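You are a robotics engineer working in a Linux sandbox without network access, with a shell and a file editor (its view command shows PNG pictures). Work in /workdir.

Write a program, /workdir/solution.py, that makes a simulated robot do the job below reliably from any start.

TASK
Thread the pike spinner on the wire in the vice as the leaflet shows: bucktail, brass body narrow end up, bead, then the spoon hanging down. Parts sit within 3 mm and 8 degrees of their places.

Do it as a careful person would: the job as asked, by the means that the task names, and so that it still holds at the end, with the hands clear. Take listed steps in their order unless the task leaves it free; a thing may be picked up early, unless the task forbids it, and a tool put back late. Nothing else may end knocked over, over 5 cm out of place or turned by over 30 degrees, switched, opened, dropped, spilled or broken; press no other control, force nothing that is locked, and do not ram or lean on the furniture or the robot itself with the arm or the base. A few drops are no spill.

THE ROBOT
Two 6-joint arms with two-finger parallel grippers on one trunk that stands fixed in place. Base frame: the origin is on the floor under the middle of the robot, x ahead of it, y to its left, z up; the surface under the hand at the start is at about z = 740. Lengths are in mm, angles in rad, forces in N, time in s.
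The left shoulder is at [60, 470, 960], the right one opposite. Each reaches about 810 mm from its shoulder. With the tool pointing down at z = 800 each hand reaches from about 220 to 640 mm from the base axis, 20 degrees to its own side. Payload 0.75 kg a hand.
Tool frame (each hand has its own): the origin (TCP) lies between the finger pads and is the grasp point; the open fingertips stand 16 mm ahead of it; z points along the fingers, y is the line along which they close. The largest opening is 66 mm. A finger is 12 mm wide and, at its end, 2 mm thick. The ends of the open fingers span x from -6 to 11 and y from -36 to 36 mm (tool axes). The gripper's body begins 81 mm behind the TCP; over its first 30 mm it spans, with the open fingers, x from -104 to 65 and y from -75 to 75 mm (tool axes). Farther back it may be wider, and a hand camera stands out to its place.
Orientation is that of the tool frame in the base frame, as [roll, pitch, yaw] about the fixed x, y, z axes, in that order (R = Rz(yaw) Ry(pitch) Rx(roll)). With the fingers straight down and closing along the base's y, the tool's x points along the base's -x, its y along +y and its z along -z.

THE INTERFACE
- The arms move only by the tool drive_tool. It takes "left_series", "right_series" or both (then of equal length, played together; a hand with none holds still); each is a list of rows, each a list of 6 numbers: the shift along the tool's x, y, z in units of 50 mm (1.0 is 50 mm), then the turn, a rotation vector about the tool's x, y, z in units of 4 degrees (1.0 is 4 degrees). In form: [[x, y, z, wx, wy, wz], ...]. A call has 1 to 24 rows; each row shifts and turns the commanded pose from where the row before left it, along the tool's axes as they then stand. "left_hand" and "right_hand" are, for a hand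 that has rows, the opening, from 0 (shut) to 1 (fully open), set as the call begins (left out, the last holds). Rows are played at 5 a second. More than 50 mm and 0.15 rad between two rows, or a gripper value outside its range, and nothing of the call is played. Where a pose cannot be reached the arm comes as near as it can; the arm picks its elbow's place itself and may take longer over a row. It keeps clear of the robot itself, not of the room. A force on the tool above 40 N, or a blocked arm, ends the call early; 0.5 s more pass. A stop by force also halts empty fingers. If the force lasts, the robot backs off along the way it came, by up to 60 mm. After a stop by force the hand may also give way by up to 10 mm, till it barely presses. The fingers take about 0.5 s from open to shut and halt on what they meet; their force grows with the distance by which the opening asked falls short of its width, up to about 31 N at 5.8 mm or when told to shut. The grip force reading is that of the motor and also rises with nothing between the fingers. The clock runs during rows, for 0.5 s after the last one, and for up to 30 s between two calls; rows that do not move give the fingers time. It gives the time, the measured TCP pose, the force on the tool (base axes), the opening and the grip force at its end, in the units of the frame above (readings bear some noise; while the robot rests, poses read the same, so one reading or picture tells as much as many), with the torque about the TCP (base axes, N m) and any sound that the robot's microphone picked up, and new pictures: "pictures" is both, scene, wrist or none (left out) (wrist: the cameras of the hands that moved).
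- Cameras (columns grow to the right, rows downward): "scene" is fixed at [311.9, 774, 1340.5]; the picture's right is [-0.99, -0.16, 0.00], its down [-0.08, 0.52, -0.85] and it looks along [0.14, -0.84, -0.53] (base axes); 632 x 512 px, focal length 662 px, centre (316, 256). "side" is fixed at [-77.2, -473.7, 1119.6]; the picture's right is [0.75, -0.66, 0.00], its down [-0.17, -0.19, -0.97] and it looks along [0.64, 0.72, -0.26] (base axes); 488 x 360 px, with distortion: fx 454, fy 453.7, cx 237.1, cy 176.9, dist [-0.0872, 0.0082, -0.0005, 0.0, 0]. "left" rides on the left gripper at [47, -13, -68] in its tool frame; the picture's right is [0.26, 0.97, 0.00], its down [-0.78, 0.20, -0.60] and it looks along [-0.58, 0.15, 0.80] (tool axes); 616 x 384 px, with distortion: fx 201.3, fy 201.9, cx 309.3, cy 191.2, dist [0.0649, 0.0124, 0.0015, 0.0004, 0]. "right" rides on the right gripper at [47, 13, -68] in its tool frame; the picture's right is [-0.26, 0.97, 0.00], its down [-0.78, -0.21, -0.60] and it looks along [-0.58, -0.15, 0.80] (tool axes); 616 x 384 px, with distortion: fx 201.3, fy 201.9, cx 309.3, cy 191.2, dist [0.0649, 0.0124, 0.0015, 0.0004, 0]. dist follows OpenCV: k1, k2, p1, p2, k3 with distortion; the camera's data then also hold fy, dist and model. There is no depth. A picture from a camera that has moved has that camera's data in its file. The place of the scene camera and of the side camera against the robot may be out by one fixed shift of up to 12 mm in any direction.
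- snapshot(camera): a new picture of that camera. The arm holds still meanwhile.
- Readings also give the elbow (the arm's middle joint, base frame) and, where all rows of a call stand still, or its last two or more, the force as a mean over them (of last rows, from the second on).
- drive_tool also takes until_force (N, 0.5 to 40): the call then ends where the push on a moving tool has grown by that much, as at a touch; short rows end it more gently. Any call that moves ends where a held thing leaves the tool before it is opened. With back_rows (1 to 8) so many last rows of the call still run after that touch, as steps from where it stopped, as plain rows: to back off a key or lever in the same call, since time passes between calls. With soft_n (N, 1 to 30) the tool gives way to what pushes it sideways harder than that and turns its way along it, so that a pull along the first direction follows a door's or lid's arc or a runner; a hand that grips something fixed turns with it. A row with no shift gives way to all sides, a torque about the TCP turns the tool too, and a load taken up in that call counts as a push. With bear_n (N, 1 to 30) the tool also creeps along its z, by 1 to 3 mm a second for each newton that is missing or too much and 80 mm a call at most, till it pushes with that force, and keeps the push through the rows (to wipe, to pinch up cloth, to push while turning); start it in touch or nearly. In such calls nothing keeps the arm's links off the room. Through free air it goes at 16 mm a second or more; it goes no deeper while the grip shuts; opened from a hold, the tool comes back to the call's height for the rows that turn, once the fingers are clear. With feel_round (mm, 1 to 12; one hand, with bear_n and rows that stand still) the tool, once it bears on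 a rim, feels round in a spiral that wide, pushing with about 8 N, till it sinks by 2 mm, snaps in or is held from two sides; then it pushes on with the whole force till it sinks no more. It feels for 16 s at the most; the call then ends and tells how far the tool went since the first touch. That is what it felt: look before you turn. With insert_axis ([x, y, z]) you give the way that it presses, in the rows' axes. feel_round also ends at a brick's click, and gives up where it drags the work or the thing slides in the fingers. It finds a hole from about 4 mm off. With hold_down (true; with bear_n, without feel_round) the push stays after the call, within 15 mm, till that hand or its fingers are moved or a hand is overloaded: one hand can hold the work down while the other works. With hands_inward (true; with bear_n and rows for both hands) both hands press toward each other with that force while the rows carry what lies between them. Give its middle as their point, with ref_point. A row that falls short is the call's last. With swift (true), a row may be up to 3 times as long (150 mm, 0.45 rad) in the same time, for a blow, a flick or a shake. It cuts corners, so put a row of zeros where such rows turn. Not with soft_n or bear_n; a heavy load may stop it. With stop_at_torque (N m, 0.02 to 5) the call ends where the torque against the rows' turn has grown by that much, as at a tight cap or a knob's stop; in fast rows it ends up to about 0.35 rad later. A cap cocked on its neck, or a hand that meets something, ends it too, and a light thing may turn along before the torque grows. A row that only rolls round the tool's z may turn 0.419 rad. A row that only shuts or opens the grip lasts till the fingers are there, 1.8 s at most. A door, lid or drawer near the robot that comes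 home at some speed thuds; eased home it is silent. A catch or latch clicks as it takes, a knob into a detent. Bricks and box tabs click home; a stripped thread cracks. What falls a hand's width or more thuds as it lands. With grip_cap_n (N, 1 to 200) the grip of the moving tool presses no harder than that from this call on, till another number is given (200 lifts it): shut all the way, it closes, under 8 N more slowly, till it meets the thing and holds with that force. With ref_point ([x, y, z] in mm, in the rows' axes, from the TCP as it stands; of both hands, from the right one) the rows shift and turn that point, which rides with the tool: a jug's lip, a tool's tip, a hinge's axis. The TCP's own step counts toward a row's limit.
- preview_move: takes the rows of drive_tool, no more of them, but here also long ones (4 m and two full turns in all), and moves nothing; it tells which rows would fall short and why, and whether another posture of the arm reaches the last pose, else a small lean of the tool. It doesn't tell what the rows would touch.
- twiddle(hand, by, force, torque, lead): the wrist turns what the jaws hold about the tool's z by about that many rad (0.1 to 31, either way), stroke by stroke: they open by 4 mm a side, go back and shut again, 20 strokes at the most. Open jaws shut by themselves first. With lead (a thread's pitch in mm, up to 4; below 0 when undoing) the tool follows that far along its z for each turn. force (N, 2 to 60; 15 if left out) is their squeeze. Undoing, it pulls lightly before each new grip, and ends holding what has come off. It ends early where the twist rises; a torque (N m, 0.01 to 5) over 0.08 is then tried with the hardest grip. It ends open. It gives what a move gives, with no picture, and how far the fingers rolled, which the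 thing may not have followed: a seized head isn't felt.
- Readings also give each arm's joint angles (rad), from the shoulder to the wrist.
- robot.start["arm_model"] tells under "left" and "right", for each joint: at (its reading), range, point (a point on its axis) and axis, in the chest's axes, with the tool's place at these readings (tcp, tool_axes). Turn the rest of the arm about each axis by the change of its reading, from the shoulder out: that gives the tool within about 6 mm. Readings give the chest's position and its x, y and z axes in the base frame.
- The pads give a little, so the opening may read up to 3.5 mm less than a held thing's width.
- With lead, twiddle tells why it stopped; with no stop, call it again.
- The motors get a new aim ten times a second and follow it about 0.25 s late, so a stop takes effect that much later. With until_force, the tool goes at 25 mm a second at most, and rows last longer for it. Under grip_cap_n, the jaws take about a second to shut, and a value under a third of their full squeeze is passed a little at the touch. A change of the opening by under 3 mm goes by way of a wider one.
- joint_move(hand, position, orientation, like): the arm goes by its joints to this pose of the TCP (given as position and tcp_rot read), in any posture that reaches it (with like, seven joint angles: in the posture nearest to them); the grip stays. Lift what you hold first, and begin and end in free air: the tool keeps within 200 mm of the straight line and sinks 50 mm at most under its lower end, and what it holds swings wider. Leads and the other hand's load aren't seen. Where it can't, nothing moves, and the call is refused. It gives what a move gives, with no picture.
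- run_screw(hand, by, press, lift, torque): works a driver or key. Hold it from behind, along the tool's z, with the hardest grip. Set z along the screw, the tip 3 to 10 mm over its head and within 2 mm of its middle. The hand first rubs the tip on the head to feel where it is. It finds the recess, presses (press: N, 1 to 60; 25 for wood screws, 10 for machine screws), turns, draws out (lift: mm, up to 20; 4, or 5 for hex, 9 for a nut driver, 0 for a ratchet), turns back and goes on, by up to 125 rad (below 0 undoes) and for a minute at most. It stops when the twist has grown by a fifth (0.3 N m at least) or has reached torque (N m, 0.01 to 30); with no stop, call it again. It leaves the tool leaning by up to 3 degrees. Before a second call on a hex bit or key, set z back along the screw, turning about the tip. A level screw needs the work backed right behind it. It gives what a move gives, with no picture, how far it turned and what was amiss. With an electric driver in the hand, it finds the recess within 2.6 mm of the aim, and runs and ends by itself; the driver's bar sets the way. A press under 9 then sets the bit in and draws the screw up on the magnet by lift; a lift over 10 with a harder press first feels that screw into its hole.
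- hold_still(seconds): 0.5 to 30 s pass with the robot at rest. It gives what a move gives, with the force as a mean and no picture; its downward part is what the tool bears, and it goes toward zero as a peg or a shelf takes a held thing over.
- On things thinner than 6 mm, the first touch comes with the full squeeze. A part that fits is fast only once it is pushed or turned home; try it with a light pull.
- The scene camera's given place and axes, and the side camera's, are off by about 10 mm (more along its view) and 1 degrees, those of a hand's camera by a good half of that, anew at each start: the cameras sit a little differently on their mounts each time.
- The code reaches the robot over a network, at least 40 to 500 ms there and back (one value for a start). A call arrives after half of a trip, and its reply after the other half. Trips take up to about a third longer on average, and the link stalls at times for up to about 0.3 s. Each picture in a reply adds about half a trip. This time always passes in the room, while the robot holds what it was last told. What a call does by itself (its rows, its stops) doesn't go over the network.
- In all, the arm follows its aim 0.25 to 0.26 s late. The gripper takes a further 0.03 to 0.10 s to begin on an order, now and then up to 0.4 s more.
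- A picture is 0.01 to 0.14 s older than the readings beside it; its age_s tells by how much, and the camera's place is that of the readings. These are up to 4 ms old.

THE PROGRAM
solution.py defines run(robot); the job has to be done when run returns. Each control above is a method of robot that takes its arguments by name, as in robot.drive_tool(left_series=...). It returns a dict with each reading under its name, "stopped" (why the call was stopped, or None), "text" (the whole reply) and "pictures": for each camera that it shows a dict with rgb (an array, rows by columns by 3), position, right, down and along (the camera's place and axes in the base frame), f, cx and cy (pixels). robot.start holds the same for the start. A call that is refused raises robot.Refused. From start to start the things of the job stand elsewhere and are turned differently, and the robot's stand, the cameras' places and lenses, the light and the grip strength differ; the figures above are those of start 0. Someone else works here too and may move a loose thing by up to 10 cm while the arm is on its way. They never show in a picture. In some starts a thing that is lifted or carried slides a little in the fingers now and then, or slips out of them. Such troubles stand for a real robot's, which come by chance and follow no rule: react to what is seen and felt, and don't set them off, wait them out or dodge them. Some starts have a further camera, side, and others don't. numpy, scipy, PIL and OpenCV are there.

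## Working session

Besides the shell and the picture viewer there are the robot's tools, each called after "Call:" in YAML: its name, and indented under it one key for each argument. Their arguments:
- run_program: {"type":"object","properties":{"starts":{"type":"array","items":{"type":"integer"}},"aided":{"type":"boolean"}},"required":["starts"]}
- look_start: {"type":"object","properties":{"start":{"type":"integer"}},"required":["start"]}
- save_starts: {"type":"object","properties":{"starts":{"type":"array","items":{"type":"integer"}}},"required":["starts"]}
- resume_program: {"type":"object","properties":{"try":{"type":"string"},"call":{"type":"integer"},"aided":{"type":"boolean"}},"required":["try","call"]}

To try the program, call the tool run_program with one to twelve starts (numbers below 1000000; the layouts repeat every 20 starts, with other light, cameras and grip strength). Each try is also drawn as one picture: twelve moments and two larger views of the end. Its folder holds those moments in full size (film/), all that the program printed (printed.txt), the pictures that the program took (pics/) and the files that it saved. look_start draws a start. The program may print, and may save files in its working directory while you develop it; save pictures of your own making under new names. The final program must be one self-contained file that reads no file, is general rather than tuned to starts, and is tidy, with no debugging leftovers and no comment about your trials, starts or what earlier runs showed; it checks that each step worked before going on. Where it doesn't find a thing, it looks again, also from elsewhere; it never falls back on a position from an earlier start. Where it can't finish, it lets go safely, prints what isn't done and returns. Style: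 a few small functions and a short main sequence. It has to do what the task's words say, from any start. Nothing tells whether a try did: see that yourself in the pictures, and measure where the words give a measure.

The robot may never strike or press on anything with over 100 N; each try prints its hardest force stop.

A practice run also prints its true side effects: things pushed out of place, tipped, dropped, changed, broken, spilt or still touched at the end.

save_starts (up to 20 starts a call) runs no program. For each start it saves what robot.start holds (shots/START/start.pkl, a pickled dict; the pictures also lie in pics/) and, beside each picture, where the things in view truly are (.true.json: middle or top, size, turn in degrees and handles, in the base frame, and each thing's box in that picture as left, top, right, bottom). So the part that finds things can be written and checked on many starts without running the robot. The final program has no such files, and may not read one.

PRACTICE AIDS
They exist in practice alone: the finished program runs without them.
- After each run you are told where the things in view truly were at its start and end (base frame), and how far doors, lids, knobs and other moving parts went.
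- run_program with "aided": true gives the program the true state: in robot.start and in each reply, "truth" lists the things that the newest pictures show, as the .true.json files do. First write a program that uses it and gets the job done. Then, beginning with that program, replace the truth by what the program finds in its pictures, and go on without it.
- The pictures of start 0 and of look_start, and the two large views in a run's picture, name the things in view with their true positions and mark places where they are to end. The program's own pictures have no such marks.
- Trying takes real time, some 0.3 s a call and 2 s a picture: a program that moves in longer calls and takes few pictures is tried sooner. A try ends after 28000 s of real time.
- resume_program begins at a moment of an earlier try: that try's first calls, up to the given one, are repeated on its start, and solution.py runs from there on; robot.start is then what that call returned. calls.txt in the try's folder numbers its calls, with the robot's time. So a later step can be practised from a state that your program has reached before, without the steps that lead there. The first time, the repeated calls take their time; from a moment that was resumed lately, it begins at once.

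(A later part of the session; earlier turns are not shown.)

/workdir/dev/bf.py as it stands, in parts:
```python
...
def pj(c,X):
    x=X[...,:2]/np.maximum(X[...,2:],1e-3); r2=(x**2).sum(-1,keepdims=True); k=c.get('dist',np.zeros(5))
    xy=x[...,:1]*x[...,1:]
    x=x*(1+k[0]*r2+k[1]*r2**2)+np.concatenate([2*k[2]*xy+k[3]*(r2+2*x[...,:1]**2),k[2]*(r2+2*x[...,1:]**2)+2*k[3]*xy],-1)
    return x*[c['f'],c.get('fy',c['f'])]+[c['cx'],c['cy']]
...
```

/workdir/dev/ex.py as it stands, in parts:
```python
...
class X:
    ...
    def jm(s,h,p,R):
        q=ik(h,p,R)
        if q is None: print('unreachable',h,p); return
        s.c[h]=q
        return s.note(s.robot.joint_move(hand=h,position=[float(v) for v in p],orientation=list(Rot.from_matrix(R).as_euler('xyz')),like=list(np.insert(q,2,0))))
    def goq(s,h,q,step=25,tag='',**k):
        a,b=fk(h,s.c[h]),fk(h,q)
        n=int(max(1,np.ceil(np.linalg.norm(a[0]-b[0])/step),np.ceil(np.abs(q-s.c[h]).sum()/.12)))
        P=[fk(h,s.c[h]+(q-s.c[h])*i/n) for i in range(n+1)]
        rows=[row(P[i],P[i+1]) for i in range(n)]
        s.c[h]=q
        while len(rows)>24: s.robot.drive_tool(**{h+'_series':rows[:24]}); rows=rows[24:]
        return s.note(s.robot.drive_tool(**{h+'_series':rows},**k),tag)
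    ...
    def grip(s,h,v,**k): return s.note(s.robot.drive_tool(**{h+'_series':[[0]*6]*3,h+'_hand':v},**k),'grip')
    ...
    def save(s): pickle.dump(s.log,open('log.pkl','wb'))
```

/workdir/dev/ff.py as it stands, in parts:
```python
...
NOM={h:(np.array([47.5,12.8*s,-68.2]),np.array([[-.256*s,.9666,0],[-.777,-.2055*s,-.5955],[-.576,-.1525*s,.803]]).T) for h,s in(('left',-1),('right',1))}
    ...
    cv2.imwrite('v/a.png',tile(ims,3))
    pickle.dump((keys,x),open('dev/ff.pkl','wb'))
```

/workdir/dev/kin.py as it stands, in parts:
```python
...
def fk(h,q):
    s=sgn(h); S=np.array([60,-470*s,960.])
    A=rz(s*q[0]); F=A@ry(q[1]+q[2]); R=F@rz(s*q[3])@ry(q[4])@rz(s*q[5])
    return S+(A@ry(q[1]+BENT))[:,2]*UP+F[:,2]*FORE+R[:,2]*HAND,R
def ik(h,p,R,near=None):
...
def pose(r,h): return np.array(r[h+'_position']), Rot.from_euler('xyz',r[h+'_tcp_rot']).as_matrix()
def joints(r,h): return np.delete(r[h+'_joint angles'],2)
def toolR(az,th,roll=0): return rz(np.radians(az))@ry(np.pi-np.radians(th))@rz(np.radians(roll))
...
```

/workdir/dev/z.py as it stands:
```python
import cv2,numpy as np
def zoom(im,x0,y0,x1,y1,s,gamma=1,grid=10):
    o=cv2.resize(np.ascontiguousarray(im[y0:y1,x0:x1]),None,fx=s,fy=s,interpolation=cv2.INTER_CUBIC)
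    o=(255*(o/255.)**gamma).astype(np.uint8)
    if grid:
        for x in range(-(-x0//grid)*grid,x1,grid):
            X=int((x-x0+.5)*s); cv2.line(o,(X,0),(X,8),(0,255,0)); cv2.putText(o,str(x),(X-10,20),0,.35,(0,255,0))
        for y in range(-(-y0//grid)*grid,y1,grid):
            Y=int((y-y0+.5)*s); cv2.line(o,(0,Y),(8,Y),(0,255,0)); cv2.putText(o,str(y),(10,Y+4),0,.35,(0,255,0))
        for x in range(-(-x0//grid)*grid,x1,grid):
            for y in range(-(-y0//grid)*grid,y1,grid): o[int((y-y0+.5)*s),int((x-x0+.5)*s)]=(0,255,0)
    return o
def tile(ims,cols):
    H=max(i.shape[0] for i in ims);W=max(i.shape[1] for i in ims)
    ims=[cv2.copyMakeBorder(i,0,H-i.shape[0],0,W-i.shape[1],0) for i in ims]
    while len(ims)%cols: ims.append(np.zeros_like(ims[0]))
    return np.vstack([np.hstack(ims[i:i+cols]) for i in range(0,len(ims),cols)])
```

```bash
cd /workdir; cat > dev/cal4.py <<'EOF'
from ff import *
keys,xf=pickle.load(open('dev/ff.pkl','rb')); out={}
for st in(4,0,9):
  obs=pickle.load(open(f'runs/007_start{st}/obs.pkl','rb'))
  for h in NOM:
    v=xf[6+6*keys.index((st,h)):][:6]; pc=NOM[h][0]+v[:3]; Rc=Rot.from_rotvec(v[3:]/100).as_matrix()@NOM[h][1]
    O=[o for o in obs if o[0]==h]
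    def res(x):
        r=[]
        for _,c,q,p,R,(Q,u,n) in O:
            p1,R1=fk(h,q+x[:6]/100); p1=p1+x[6:9]+R1@x[9:12]; R1=R1@Rot.from_rotvec(x[12:]/100).as_matrix()
            r.append(((pj(c,(Q-p1-R1@pc)@R1@Rc)-u)*n).sum(1))
        return np.r_[np.concatenate(r),x/np.r_[[5]*6,[10]*3,[1]*3,[.5]*3]]
    s=least_squares(res,np.zeros(15),loss='soft_l1',f_scale=.5); print(st,h,np.std(s.fun[:-15]).round(2),s.x)
    out[st,h]=(s.x,pc,Rc)
pickle.dump(out,open('dev/cal.pkl','wb'))
EOF
python3 dev/cal4.py
cat >> dev/ex.py <<'EOF'
class Y(X):
    def __init__(s,robot,st):
        X.__init__(s,robot); c=pickle.load(open('/workdir/dev/cal.pkl','rb')); s.cal={h:c[st,h] for h in s.c}
    def tool(s,h):
        x=s.cal[h][0]; p1,R1=fk(h,ik(h,*pose(s.r,h),joints(s.r,h))+x[:6]/100); return p1+x[6:9]+R1@x[9:12],R1@Rot.from_rotvec(x[12:]/100).as_matrix()
    def inv(s,h,p,R):
        x=s.cal[h][0]; R1=R@Rot.from_rotvec(-x[12:]/100).as_matrix(); q=ik(h,np.array(p)-x[6:9]-R1@x[9:12],R1,s.c[h])
        return None if q is None else q-x[:6]/100
    def to(s,h,p,R,n=3,jm=False,**k):
        q=s.inv(h,p,R)
        if q is None: print('unreachable',h,p); return False
        if jm: s.jm(h,*fk(h,q-[0,.015,.007,0,.003,0]))
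        else: s.goq(h,q+s.c[h]-joints(s.r,h),**k)
        for i in range(n-1): s.goq(h,s.c[h]+(q-ik(h,*pose(s.r,h),q)))
        e=s.tool(h)[0]-p
        if np.abs(e).max()>3: print('err',h,e,q)
        return True
    def snap(s,c,tag=''):
        r=X.snap(s,c,tag)
        if c in s.cal:
            p,R=s.tool(c); d=r['pictures'][c]; d['p']=p+R@s.cal[c][1]; d['R']=R@s.cal[c][2]
        s.log[-1]['tools']={h:s.tool(h) for h in s.cal}
        return r
    def look(s,h,T,az,el,dist,off=28,tag='',**k):
        """camera at dist from T, seen off degrees above the optical axis"""
        R=toolR(az,90-el-35+off); d=np.array([np.cos(np.radians(az))*np.cos(np.radians(el)),np.sin(np.radians(az))*np.cos(np.radians(el)),-np.sin(np.radians(el))])
        p=np.array(T)-d*dist-R@s.cal[h][1]
        if s.to(h,p,R,n=2,**k): s.snap(h,tag)
EOF
cat > solution.py <<'EOF'
import sys; sys.path.insert(0,'/workdir/dev')
from ex import *
def run(robot):
    x=Y(robot,4); T={k:np.array(v['centre']) for k,v in x.truth.items()}
    x.jm('right',np.array([250,-380,1050.]),toolR(20,0))
    h='left'; x.grip(h,0)
    S=T['spoon']
    x.to(h,S+[-30,30,120],toolR(-45,10),jm=True)
    for az in(-120,-90,-60,-30,0,30):
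        x.look(h,S,az,55,105,25,'spoon')
    for az in(10,-30,-70,-110):
        x.look(h,S,az,25,100,15,'spoon')
    x.look(h,S,-45,80,120,40,'spoon')
    x.to(h,[430,220,900],toolR(-30,10))
    B=T['bucktail']
    for az,el,d,o in((-20,75,135,38),(-20,45,110,25),(-20,18,110,8),(-60,18,110,8)): x.look(h,B,az,el,d,o,'bucktail')
    x.to(h,[560,200,860],toolR(-35,35))
    B=T['body']
    for az,el,d,o in((-50,50,120,40),(-60,35,105,25),(-60,18,105,12)): x.look(h,B,az,el,d,o,'body')
    x.to(h,[560,200,860],toolR(-35,35))
    x.jm(h,np.array([250,380,1050.]),toolR(-20,0))
    h='right'; x.grip(h,0); B=T['bead']
    x.to(h,B+[-40,-40,120],toolR(40,10),jm=True)
    for az,el,d,o in((40,75,115,38),(40,45,105,25),(20,22,100,10)): x.look(h,B,az,el,d,o,'bead')
    x.save()
EOF
cat > dev/crops.py <<'EOF'
from bf import *
from z import *
def virt(c,T,mm=.1,size=(600,600),up=(0,0,1.),p=None,R=None):
    p=c['p'] if p is None else p; R=c['R'] if R is None else R
    z=np.array(T)-p; z/=np.linalg.norm(z); x=np.cross(z,up); x/=np.linalg.norm(x); y=np.cross(z,x)
    u,v=np.meshgrid((np.arange(size[0])-size[0]/2)*mm,(np.arange(size[1])-size[1]/2)*mm)
    g=pj(c,(T+u[...,None]*x+v[...,None]*y-p)@R).astype(np.float32)
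    return cv2.remap(c['rgb'][...,::-1],g[...,0],g[...,1],cv2.INTER_CUBIC)
def ticks(im,mm,st=5):
    H,W=im.shape[:2]
    for k in np.arange(-100,101,st):
        x=int(W/2+k/mm); y=int(H/2+k/mm); L=12 if k==0 else 5
        cv2.line(im,(x,0),(x,L),(0,255,0)); cv2.line(im,(0,y),(L,y),(0,255,0))
    return im
EOF
```

```text
4 left 0.24 [-2.32  0.1   0.27  7.03 -0.8   1.04  0.06  0.49  2.65  0.37  1.78 -0.92  0.46 -0.41 -0.01]
4 right 0.22 [-0.07  1.06 -0.52 -0.63 -3.61 -5.32 -7.24  1.51  3.66  0.34  0.39 -0.75  0.11 -0.28 -0.02]
0 left 0.21 [ 2.1   0.3  -0.87 -6.55  0.15 -0.8  -1.71 -3.43 -3.25  0.06  0.89 -1.41  0.32  0.01  0.01]
0 right 0.35 [ -1.87   0.8   -1.13   5.95  -5.02  -1.32 -11.94   0.08   1.31  -0.03   0.1   -4.2    0.16  -0.26  -0.01]
9 left 1.34 [ 0.29 -0.12 -0.51 -1.05  5.79 -0.97  8.44 -0.78 -3.36 -0.68  0.81 -1.25  0.18 -0.24  0.01]
9 right 0.37 [-0.6   0.12 -0.64  2.28  5.19 -0.86 10.07  2.14 -3.19  1.5  -1.6  -4.8  -0.13 -0.72 -0.01]
```

Call:
run_program:
  starts: [4]
  aided: true

```text
start 4: the program ran to its end; ended at 297 s after 117 calls; force stops 5, the hardest at 49 N; side effects: none; picture: runs/008_start4/film.png
truly, at the start (base frame, mm): yellow bucktail middle [532.0, 301.0, 760.0], turned 135.0 degrees; brass spinner body middle [621.0, 72.0, 764.0], turned 40.0 degrees; red bead middle [457.0, -153.0, 757.0], turned 59.0 degrees; spinner spoon middle [447.0, 88.0, 758.0], turned -71.0 degrees; spinner vice middle [520.0, 50.0, 846.0], turned -90.0 degrees; spinner board middle [520.0, 50.0, 779.0], turned -90.0 degrees; pike spinner leaflet middle [765.0, 32.0, 873.0], turned -95.0 degrees
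truly, at the end (base frame, mm): yellow bucktail middle [570.0, 301.0, 750.0], turned 82.0 degrees; brass spinner body middle [625.0, 63.0, 764.0], turned 38.0 degrees; red bead middle [526.0, -143.0, 757.0], turned 59.0 degrees; spinner spoon middle [451.0, 81.0, 758.0], turned -72.0 degrees; spinner vice middle [526.0, 42.0, 846.0], turned -90.0 degrees; spinner board middle [524.0, 43.0, 779.0], turned -91.0 degrees; pike spinner leaflet middle [765.0, 32.0, 873.0], turned -95.0 degrees
err left [-1.12  1.24 -3.08] [ 0.81  0.49  1.5  -0.08  0.98 -0.01]
err left [-3.88 -1.12 -1.53] [ 0.68  0.89  1.12  0.41  1.12 -1.66]
err left [ -4.36   2.49 -12.85] [ 0.78  0.84  1.1  -3.21 -0.93  3.11]
err left [151.4  -55.7   24.11] [ 0.63  0.3   1.74 -0.09  0.94  0.09]
err left [ -89.87 -112.57  112.69] [ 0.35  0.61  1.49 -0.06  0.74 -0.04]
err left [-40.12 -16.37  -2.14] [ 0.34  0.51  1.91  0.05  0.12 -0.16]
err left [221.1  -22.5   26.27] [ 0.34  0.56  2.1   3.    0.31 -3.11]
err left [-2.7   1.77 36.8 ] [ 0.1   0.66  1.86  1.36  0.63 -2.2 ]
err left [ -14.1  -100.74  110.51] [ 0.5   0.54  1.61  0.12  0.4  -0.3 ]
STOP  stopped in row 17 (left hand): the force on the tool passed its limit at 40 N (the readings are from after the stop); the commanded pose is now the measured one
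STOP  stopped in row 8 (left hand): the force on the tool passed its limit at 40 N (the readings are from after the stop); the commanded pose is now the measured one
err left [-93.74  57.66 -70.09] [ 0.57  1.    0.88  0.38  0.55 -0.64]
err left [-204.46  -41.16  103.99] [ 0.53  1.07  0.85  0.6   0.63 -0.99]
err left [ 49.08 190.28 296.5 ] [ 0.5   1.05  1.01  0.89  0.52 -1.3 ]
STOP  stopped in row 14 (left hand): the force on the tool passed its limit at 42 N (the readings are from after the stop); the commanded pose is now the measured one
err left [-114.19   55.28  -60.14] [ 0.5   0.54  1.61  0.12  0.4  -0.3 ]
```

```bash
cd /workdir; python3 -c "
import sys; sys.path.insert(0,'dev')
from crops import *
log=pickle.load(open('runs/008_start4/log.pkl','rb'))
A=[];B=[]
for i,l in enumerate(log[1:]):
    c=next(iter(l['pics'].values())); T=np.array(l['truth'][l['tag']]['centre'])
    if l['tag']=='spoon': im=ticks(virt(c,T,.17,(440,440)),.17); A.append(im)
    else: im=ticks(virt(c,T,.11,(360,440)),.11); B.append(im)
    cv2.putText(im,str(i+1),(10,30),0,.6,(0,255,0))
cv2.imwrite('v/a.png',tile(A,4));cv2.imwrite('v/b.png',tile(B,5))
"
```

```text
(no output)
```

View /workdir/v/a.png

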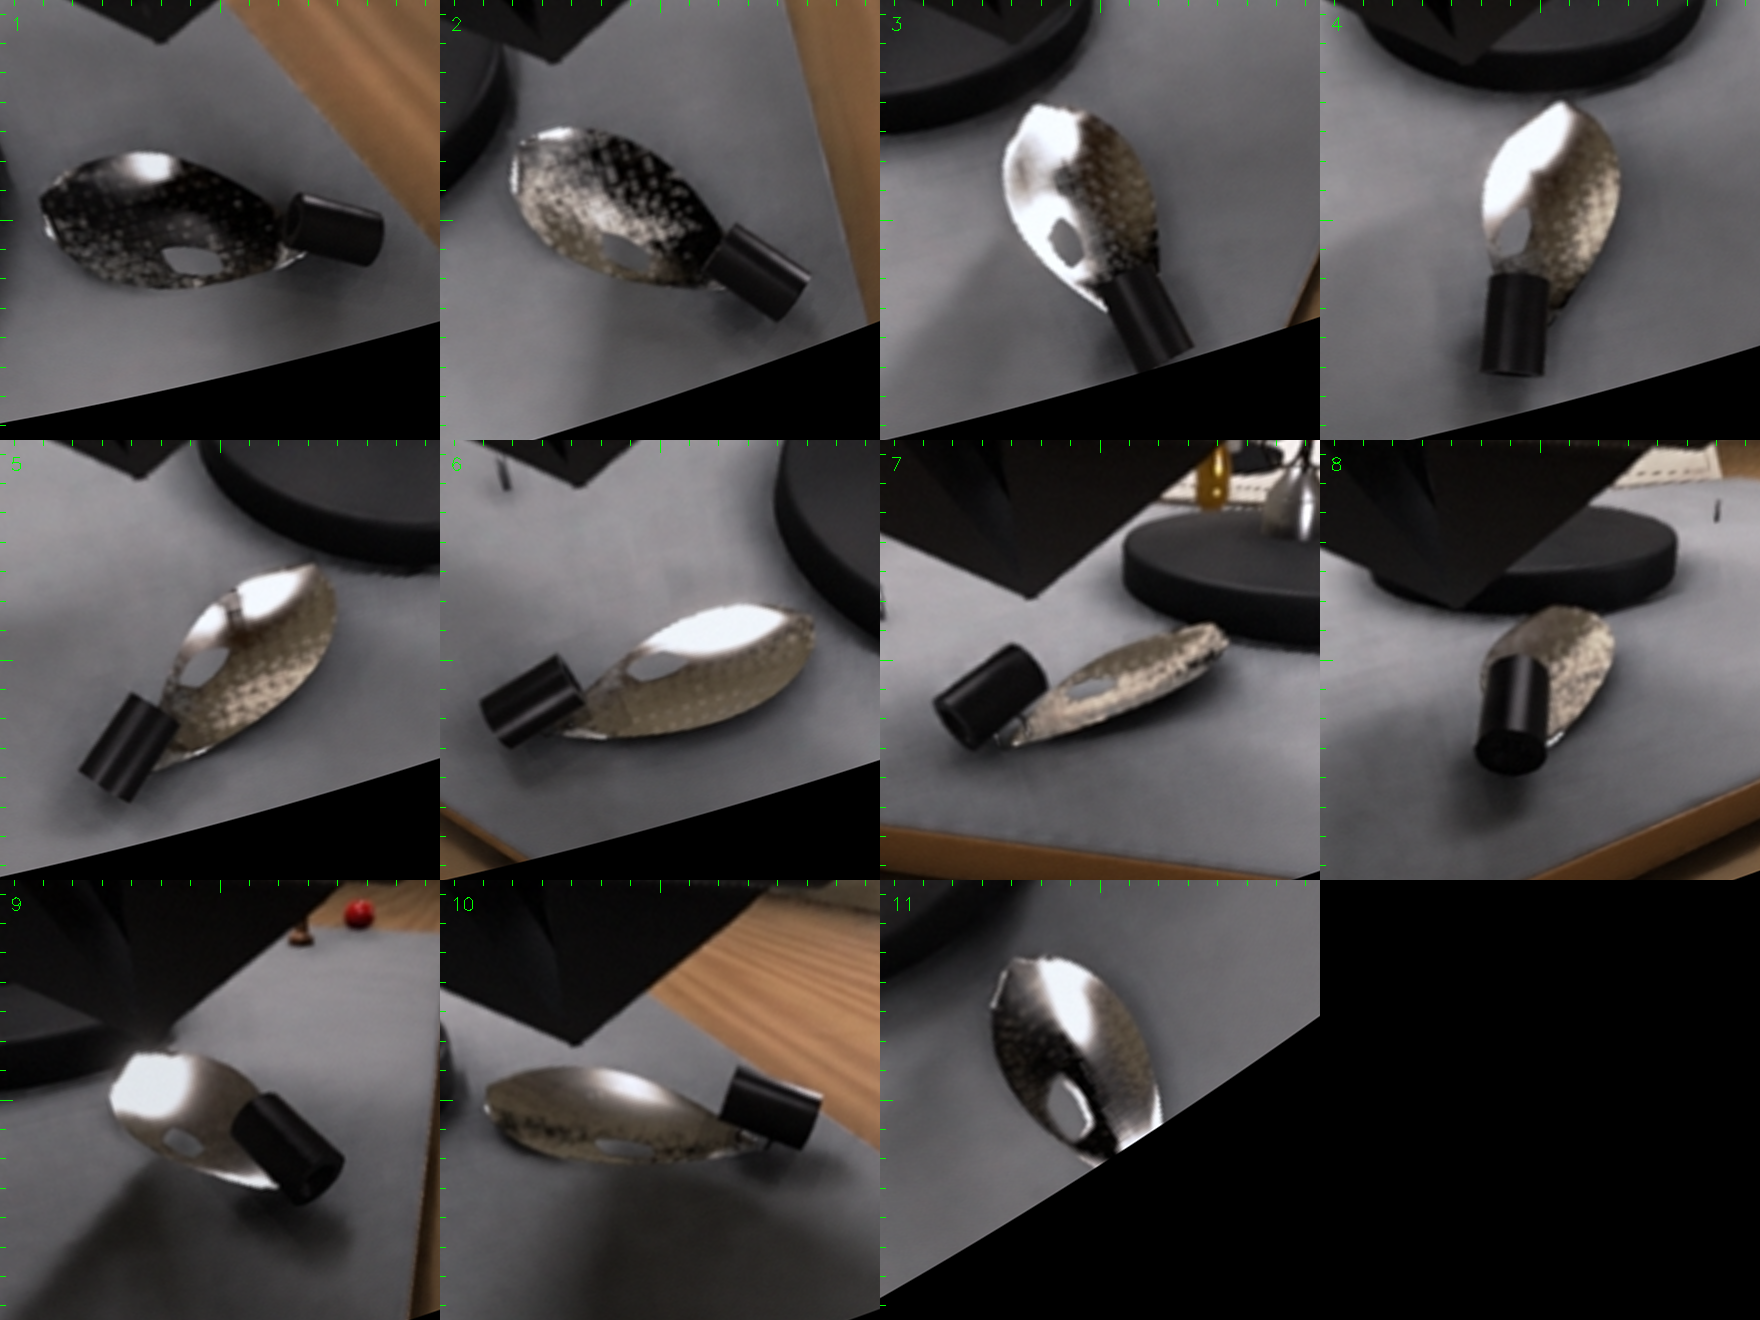

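View /workdir/v/b.png

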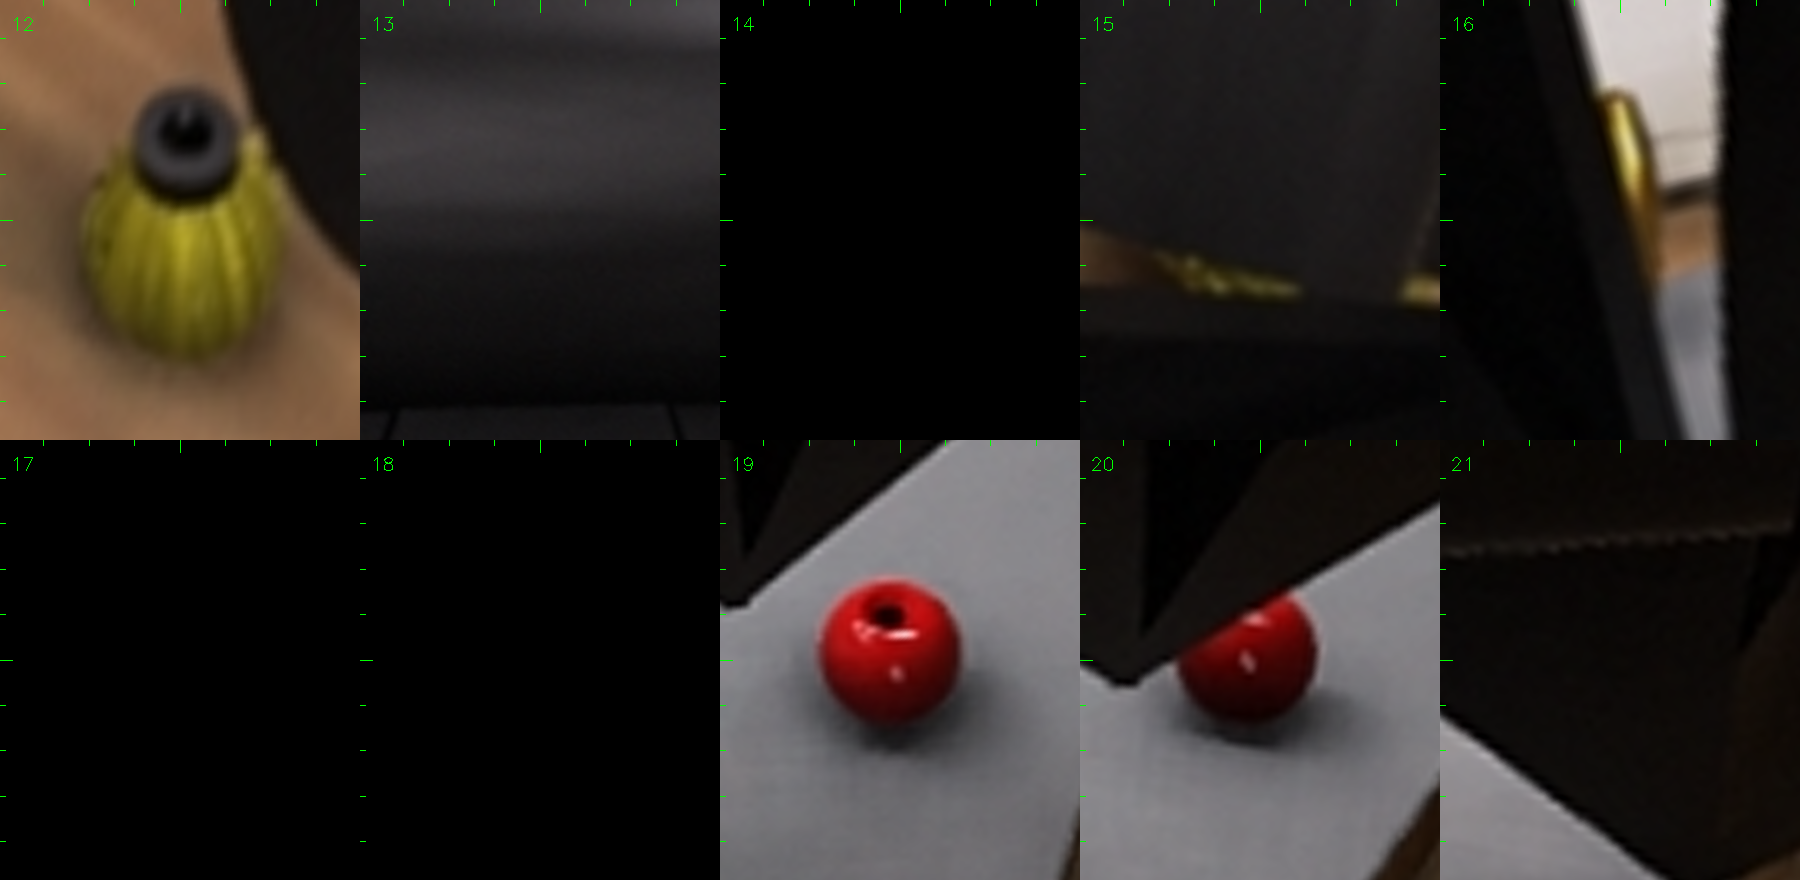

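```bash
cd /workdir; cat > dev/ld.py <<'EOF'
from crops import *
CAL=pickle.load(open('/workdir/dev/cal.pkl','rb'))
def calviews(st):
    out=[]
    for l in pickle.load(open(f'/workdir/runs/007_start{st}/log.pkl','rb')):
        if l['tag']!='cal': continue
        h,c=next(iter(l['pics'].items())); V=np.array(l['truth']['vice']['centre'])
        x,pc,Rc=CAL[st,h]; p1,R1=fk(h,ik(h,*pose(l['r'],h))+x[:6]/100); p1=p1+x[6:9]+R1@x[9:12]; R1=R1@Rot.from_rotvec(x[12:]/100).as_matrix()
        c['p']=p1+R1@pc; c['R']=R1@Rc; out.append(c)
    return out
def plane(c,o,ex,ey,W,H,mm):
    u,v=np.meshgrid(np.arange(W)*mm,np.arange(H)*mm)
    X=(np.array(o)+u[...,None]*ex+v[...,None]*ey-c['p'])@c['R']
    g=pj(c,X).astype(np.float32); im=cv2.remap(c['rgb'][...,::-1],g[...,0],g[...,1],cv2.INTER_CUBIC).astype(np.float32)
    im[(im.max(2)<30)|(X[...,2]<10)|(np.abs(X[...,0])>1.6*X[...,2])]=np.nan
    return im
EOF
python3 -W ignore -c "
import sys; sys.path.insert(0,'dev')
from ld import *
V=calviews(4)
a=np.nan_to_num(np.nanmedian([plane(c,[720,300,750],[0,-1,0],[-1,0,0],1000,660,.5) for c in V],0)).astype(np.uint8)
for y in range(300,-201,-50): cv2.putText(a,str(y-50),(int((300-y)*2),12),0,.4,(0,255,0)); cv2.line(a,((300-y)*2,0),((300-y)*2,660),(0,255,0),1) if y%100==50 else 0
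for x in range(720,390,-50): cv2.putText(a,str(x-520),(0,(720-x)*2),0,.4,(0,255,0)); cv2.line(a,(0,(720-x)*2),(1000,(720-x)*2),(0,255,0),1) if x%100==20 else 0
ya=np.radians(-95); ex=np.array([np.cos(ya),np.sin(ya),0]); ey=np.array([-np.sin(ya),np.cos(ya),0])
t=np.radians(30); up=ey*np.sin(t)+[0,0,np.cos(t)]
o=np.array([765,32,740])-ey*96.5-ex*230+up*330
b=np.nan_to_num(np.nanmedian([plane(c,o,ex,-up,920,700,.5) for c in V],0)).astype(np.uint8)
cv2.imwrite('v/a.png',tile([a,b],2))
"
```

```text
(no output)
```

View /workdir/v/a.png

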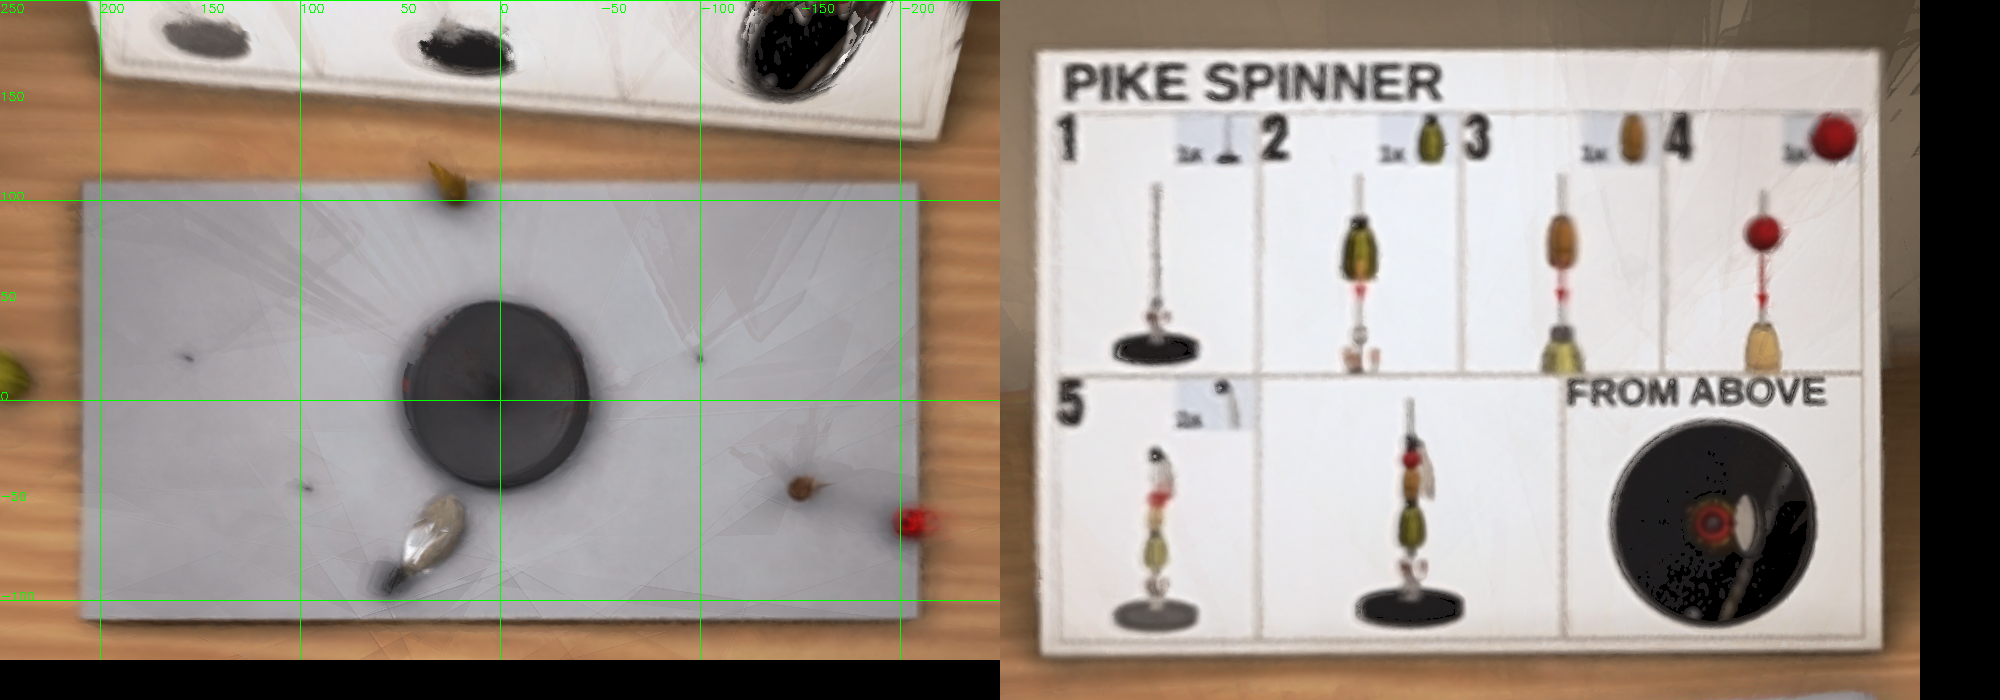

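```bash
cd /workdir; ls; ls dev runs v | head -150; cat dev/kin.py
```

```text
dev
pics
runs
shots
solution.py
start0
v
dev:
__pycache__
bf.py
cal.pkl
cal4.py
cam.py
crops.py
em.py
ex.py
ff.pkl
ff.py
kin.py
ld.py
m.py
plot.py
z.py

runs:
002_start4
003_start4
004_start4
005_start4
006_start4
007_start0
007_start4
007_start9
008_start4

v:
a.png
b.png
scene0.png
scene1.png
side0.png
side1.png
import numpy as np
from scipy.spatial.transform import Rotation as Rot
np.set_printoptions(precision=2, suppress=True, linewidth=170)
UP,FORE,HAND,BENT=305.9,300.0,199.8,0.1974
def rz(a): c,s=np.cos(a),np.sin(a); return np.array([[c,-s,0],[s,c,0],[0,0,1.]])
def ry(a): c,s=np.cos(a),np.sin(a); return np.array([[c,0,s],[0,1.,0],[-s,0,c]])
def sgn(h): return 1 if h=='right' else -1
def fk(h,q):
    s=sgn(h); S=np.array([60,-470*s,960.])
    A=rz(s*q[0]); F=A@ry(q[1]+q[2]); R=F@rz(s*q[3])@ry(q[4])@rz(s*q[5])
    return S+(A@ry(q[1]+BENT))[:,2]*UP+F[:,2]*FORE+R[:,2]*HAND,R
def ik(h,p,R,near=None):
    s=sgn(h); w=np.array(p)-R[:,2]*HAND-[60,-470*s,960.]
    d=np.linalg.norm(w)
    if d>UP+FORE-1: return None
    a=np.arctan2(np.hypot(w[0],w[1]),w[2])
    u=a-np.arccos((d*d+UP**2-FORE**2)/(2*d*UP)); f=a+np.arccos((d*d-UP**2+FORE**2)/(2*d*FORE))
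    az=np.arctan2(w[1],w[0]); M=(rz(az)@ry(f)).T@R
    sols=[]
    for k in(1,-1):
        q5=np.arctan2(k*M[1,2],k*M[0,2]); q6=k*np.arccos(np.clip(M[2,2],-1,1))
        N=(rz(q5)@ry(q6)).T@M; q7=np.arctan2(N[1,0],N[0,0])
        sols.append(np.array([s*az,u-BENT,f-u+BENT,s*q5,q6,s*q7]))
    if near is None: return min(sols,key=lambda q:abs(q[3]))
    return min(sols,key=lambda q:np.abs(q-near).sum())
def pose(r,h): return np.array(r[h+'_position']), Rot.from_euler('xyz',r[h+'_tcp_rot']).as_matrix()
def joints(r,h): return np.delete(r[h+'_joint angles'],2)
def toolR(az,th,roll=0): return rz(np.radians(az))@ry(np.pi-np.radians(th))@rz(np.radians(roll))
def row(a,b):
    return list(a[1].T@(b[0]-a[0])/50)+list(np.degrees(Rot.from_matrix(a[1].T@b[1]).as_rotvec())/4)
```

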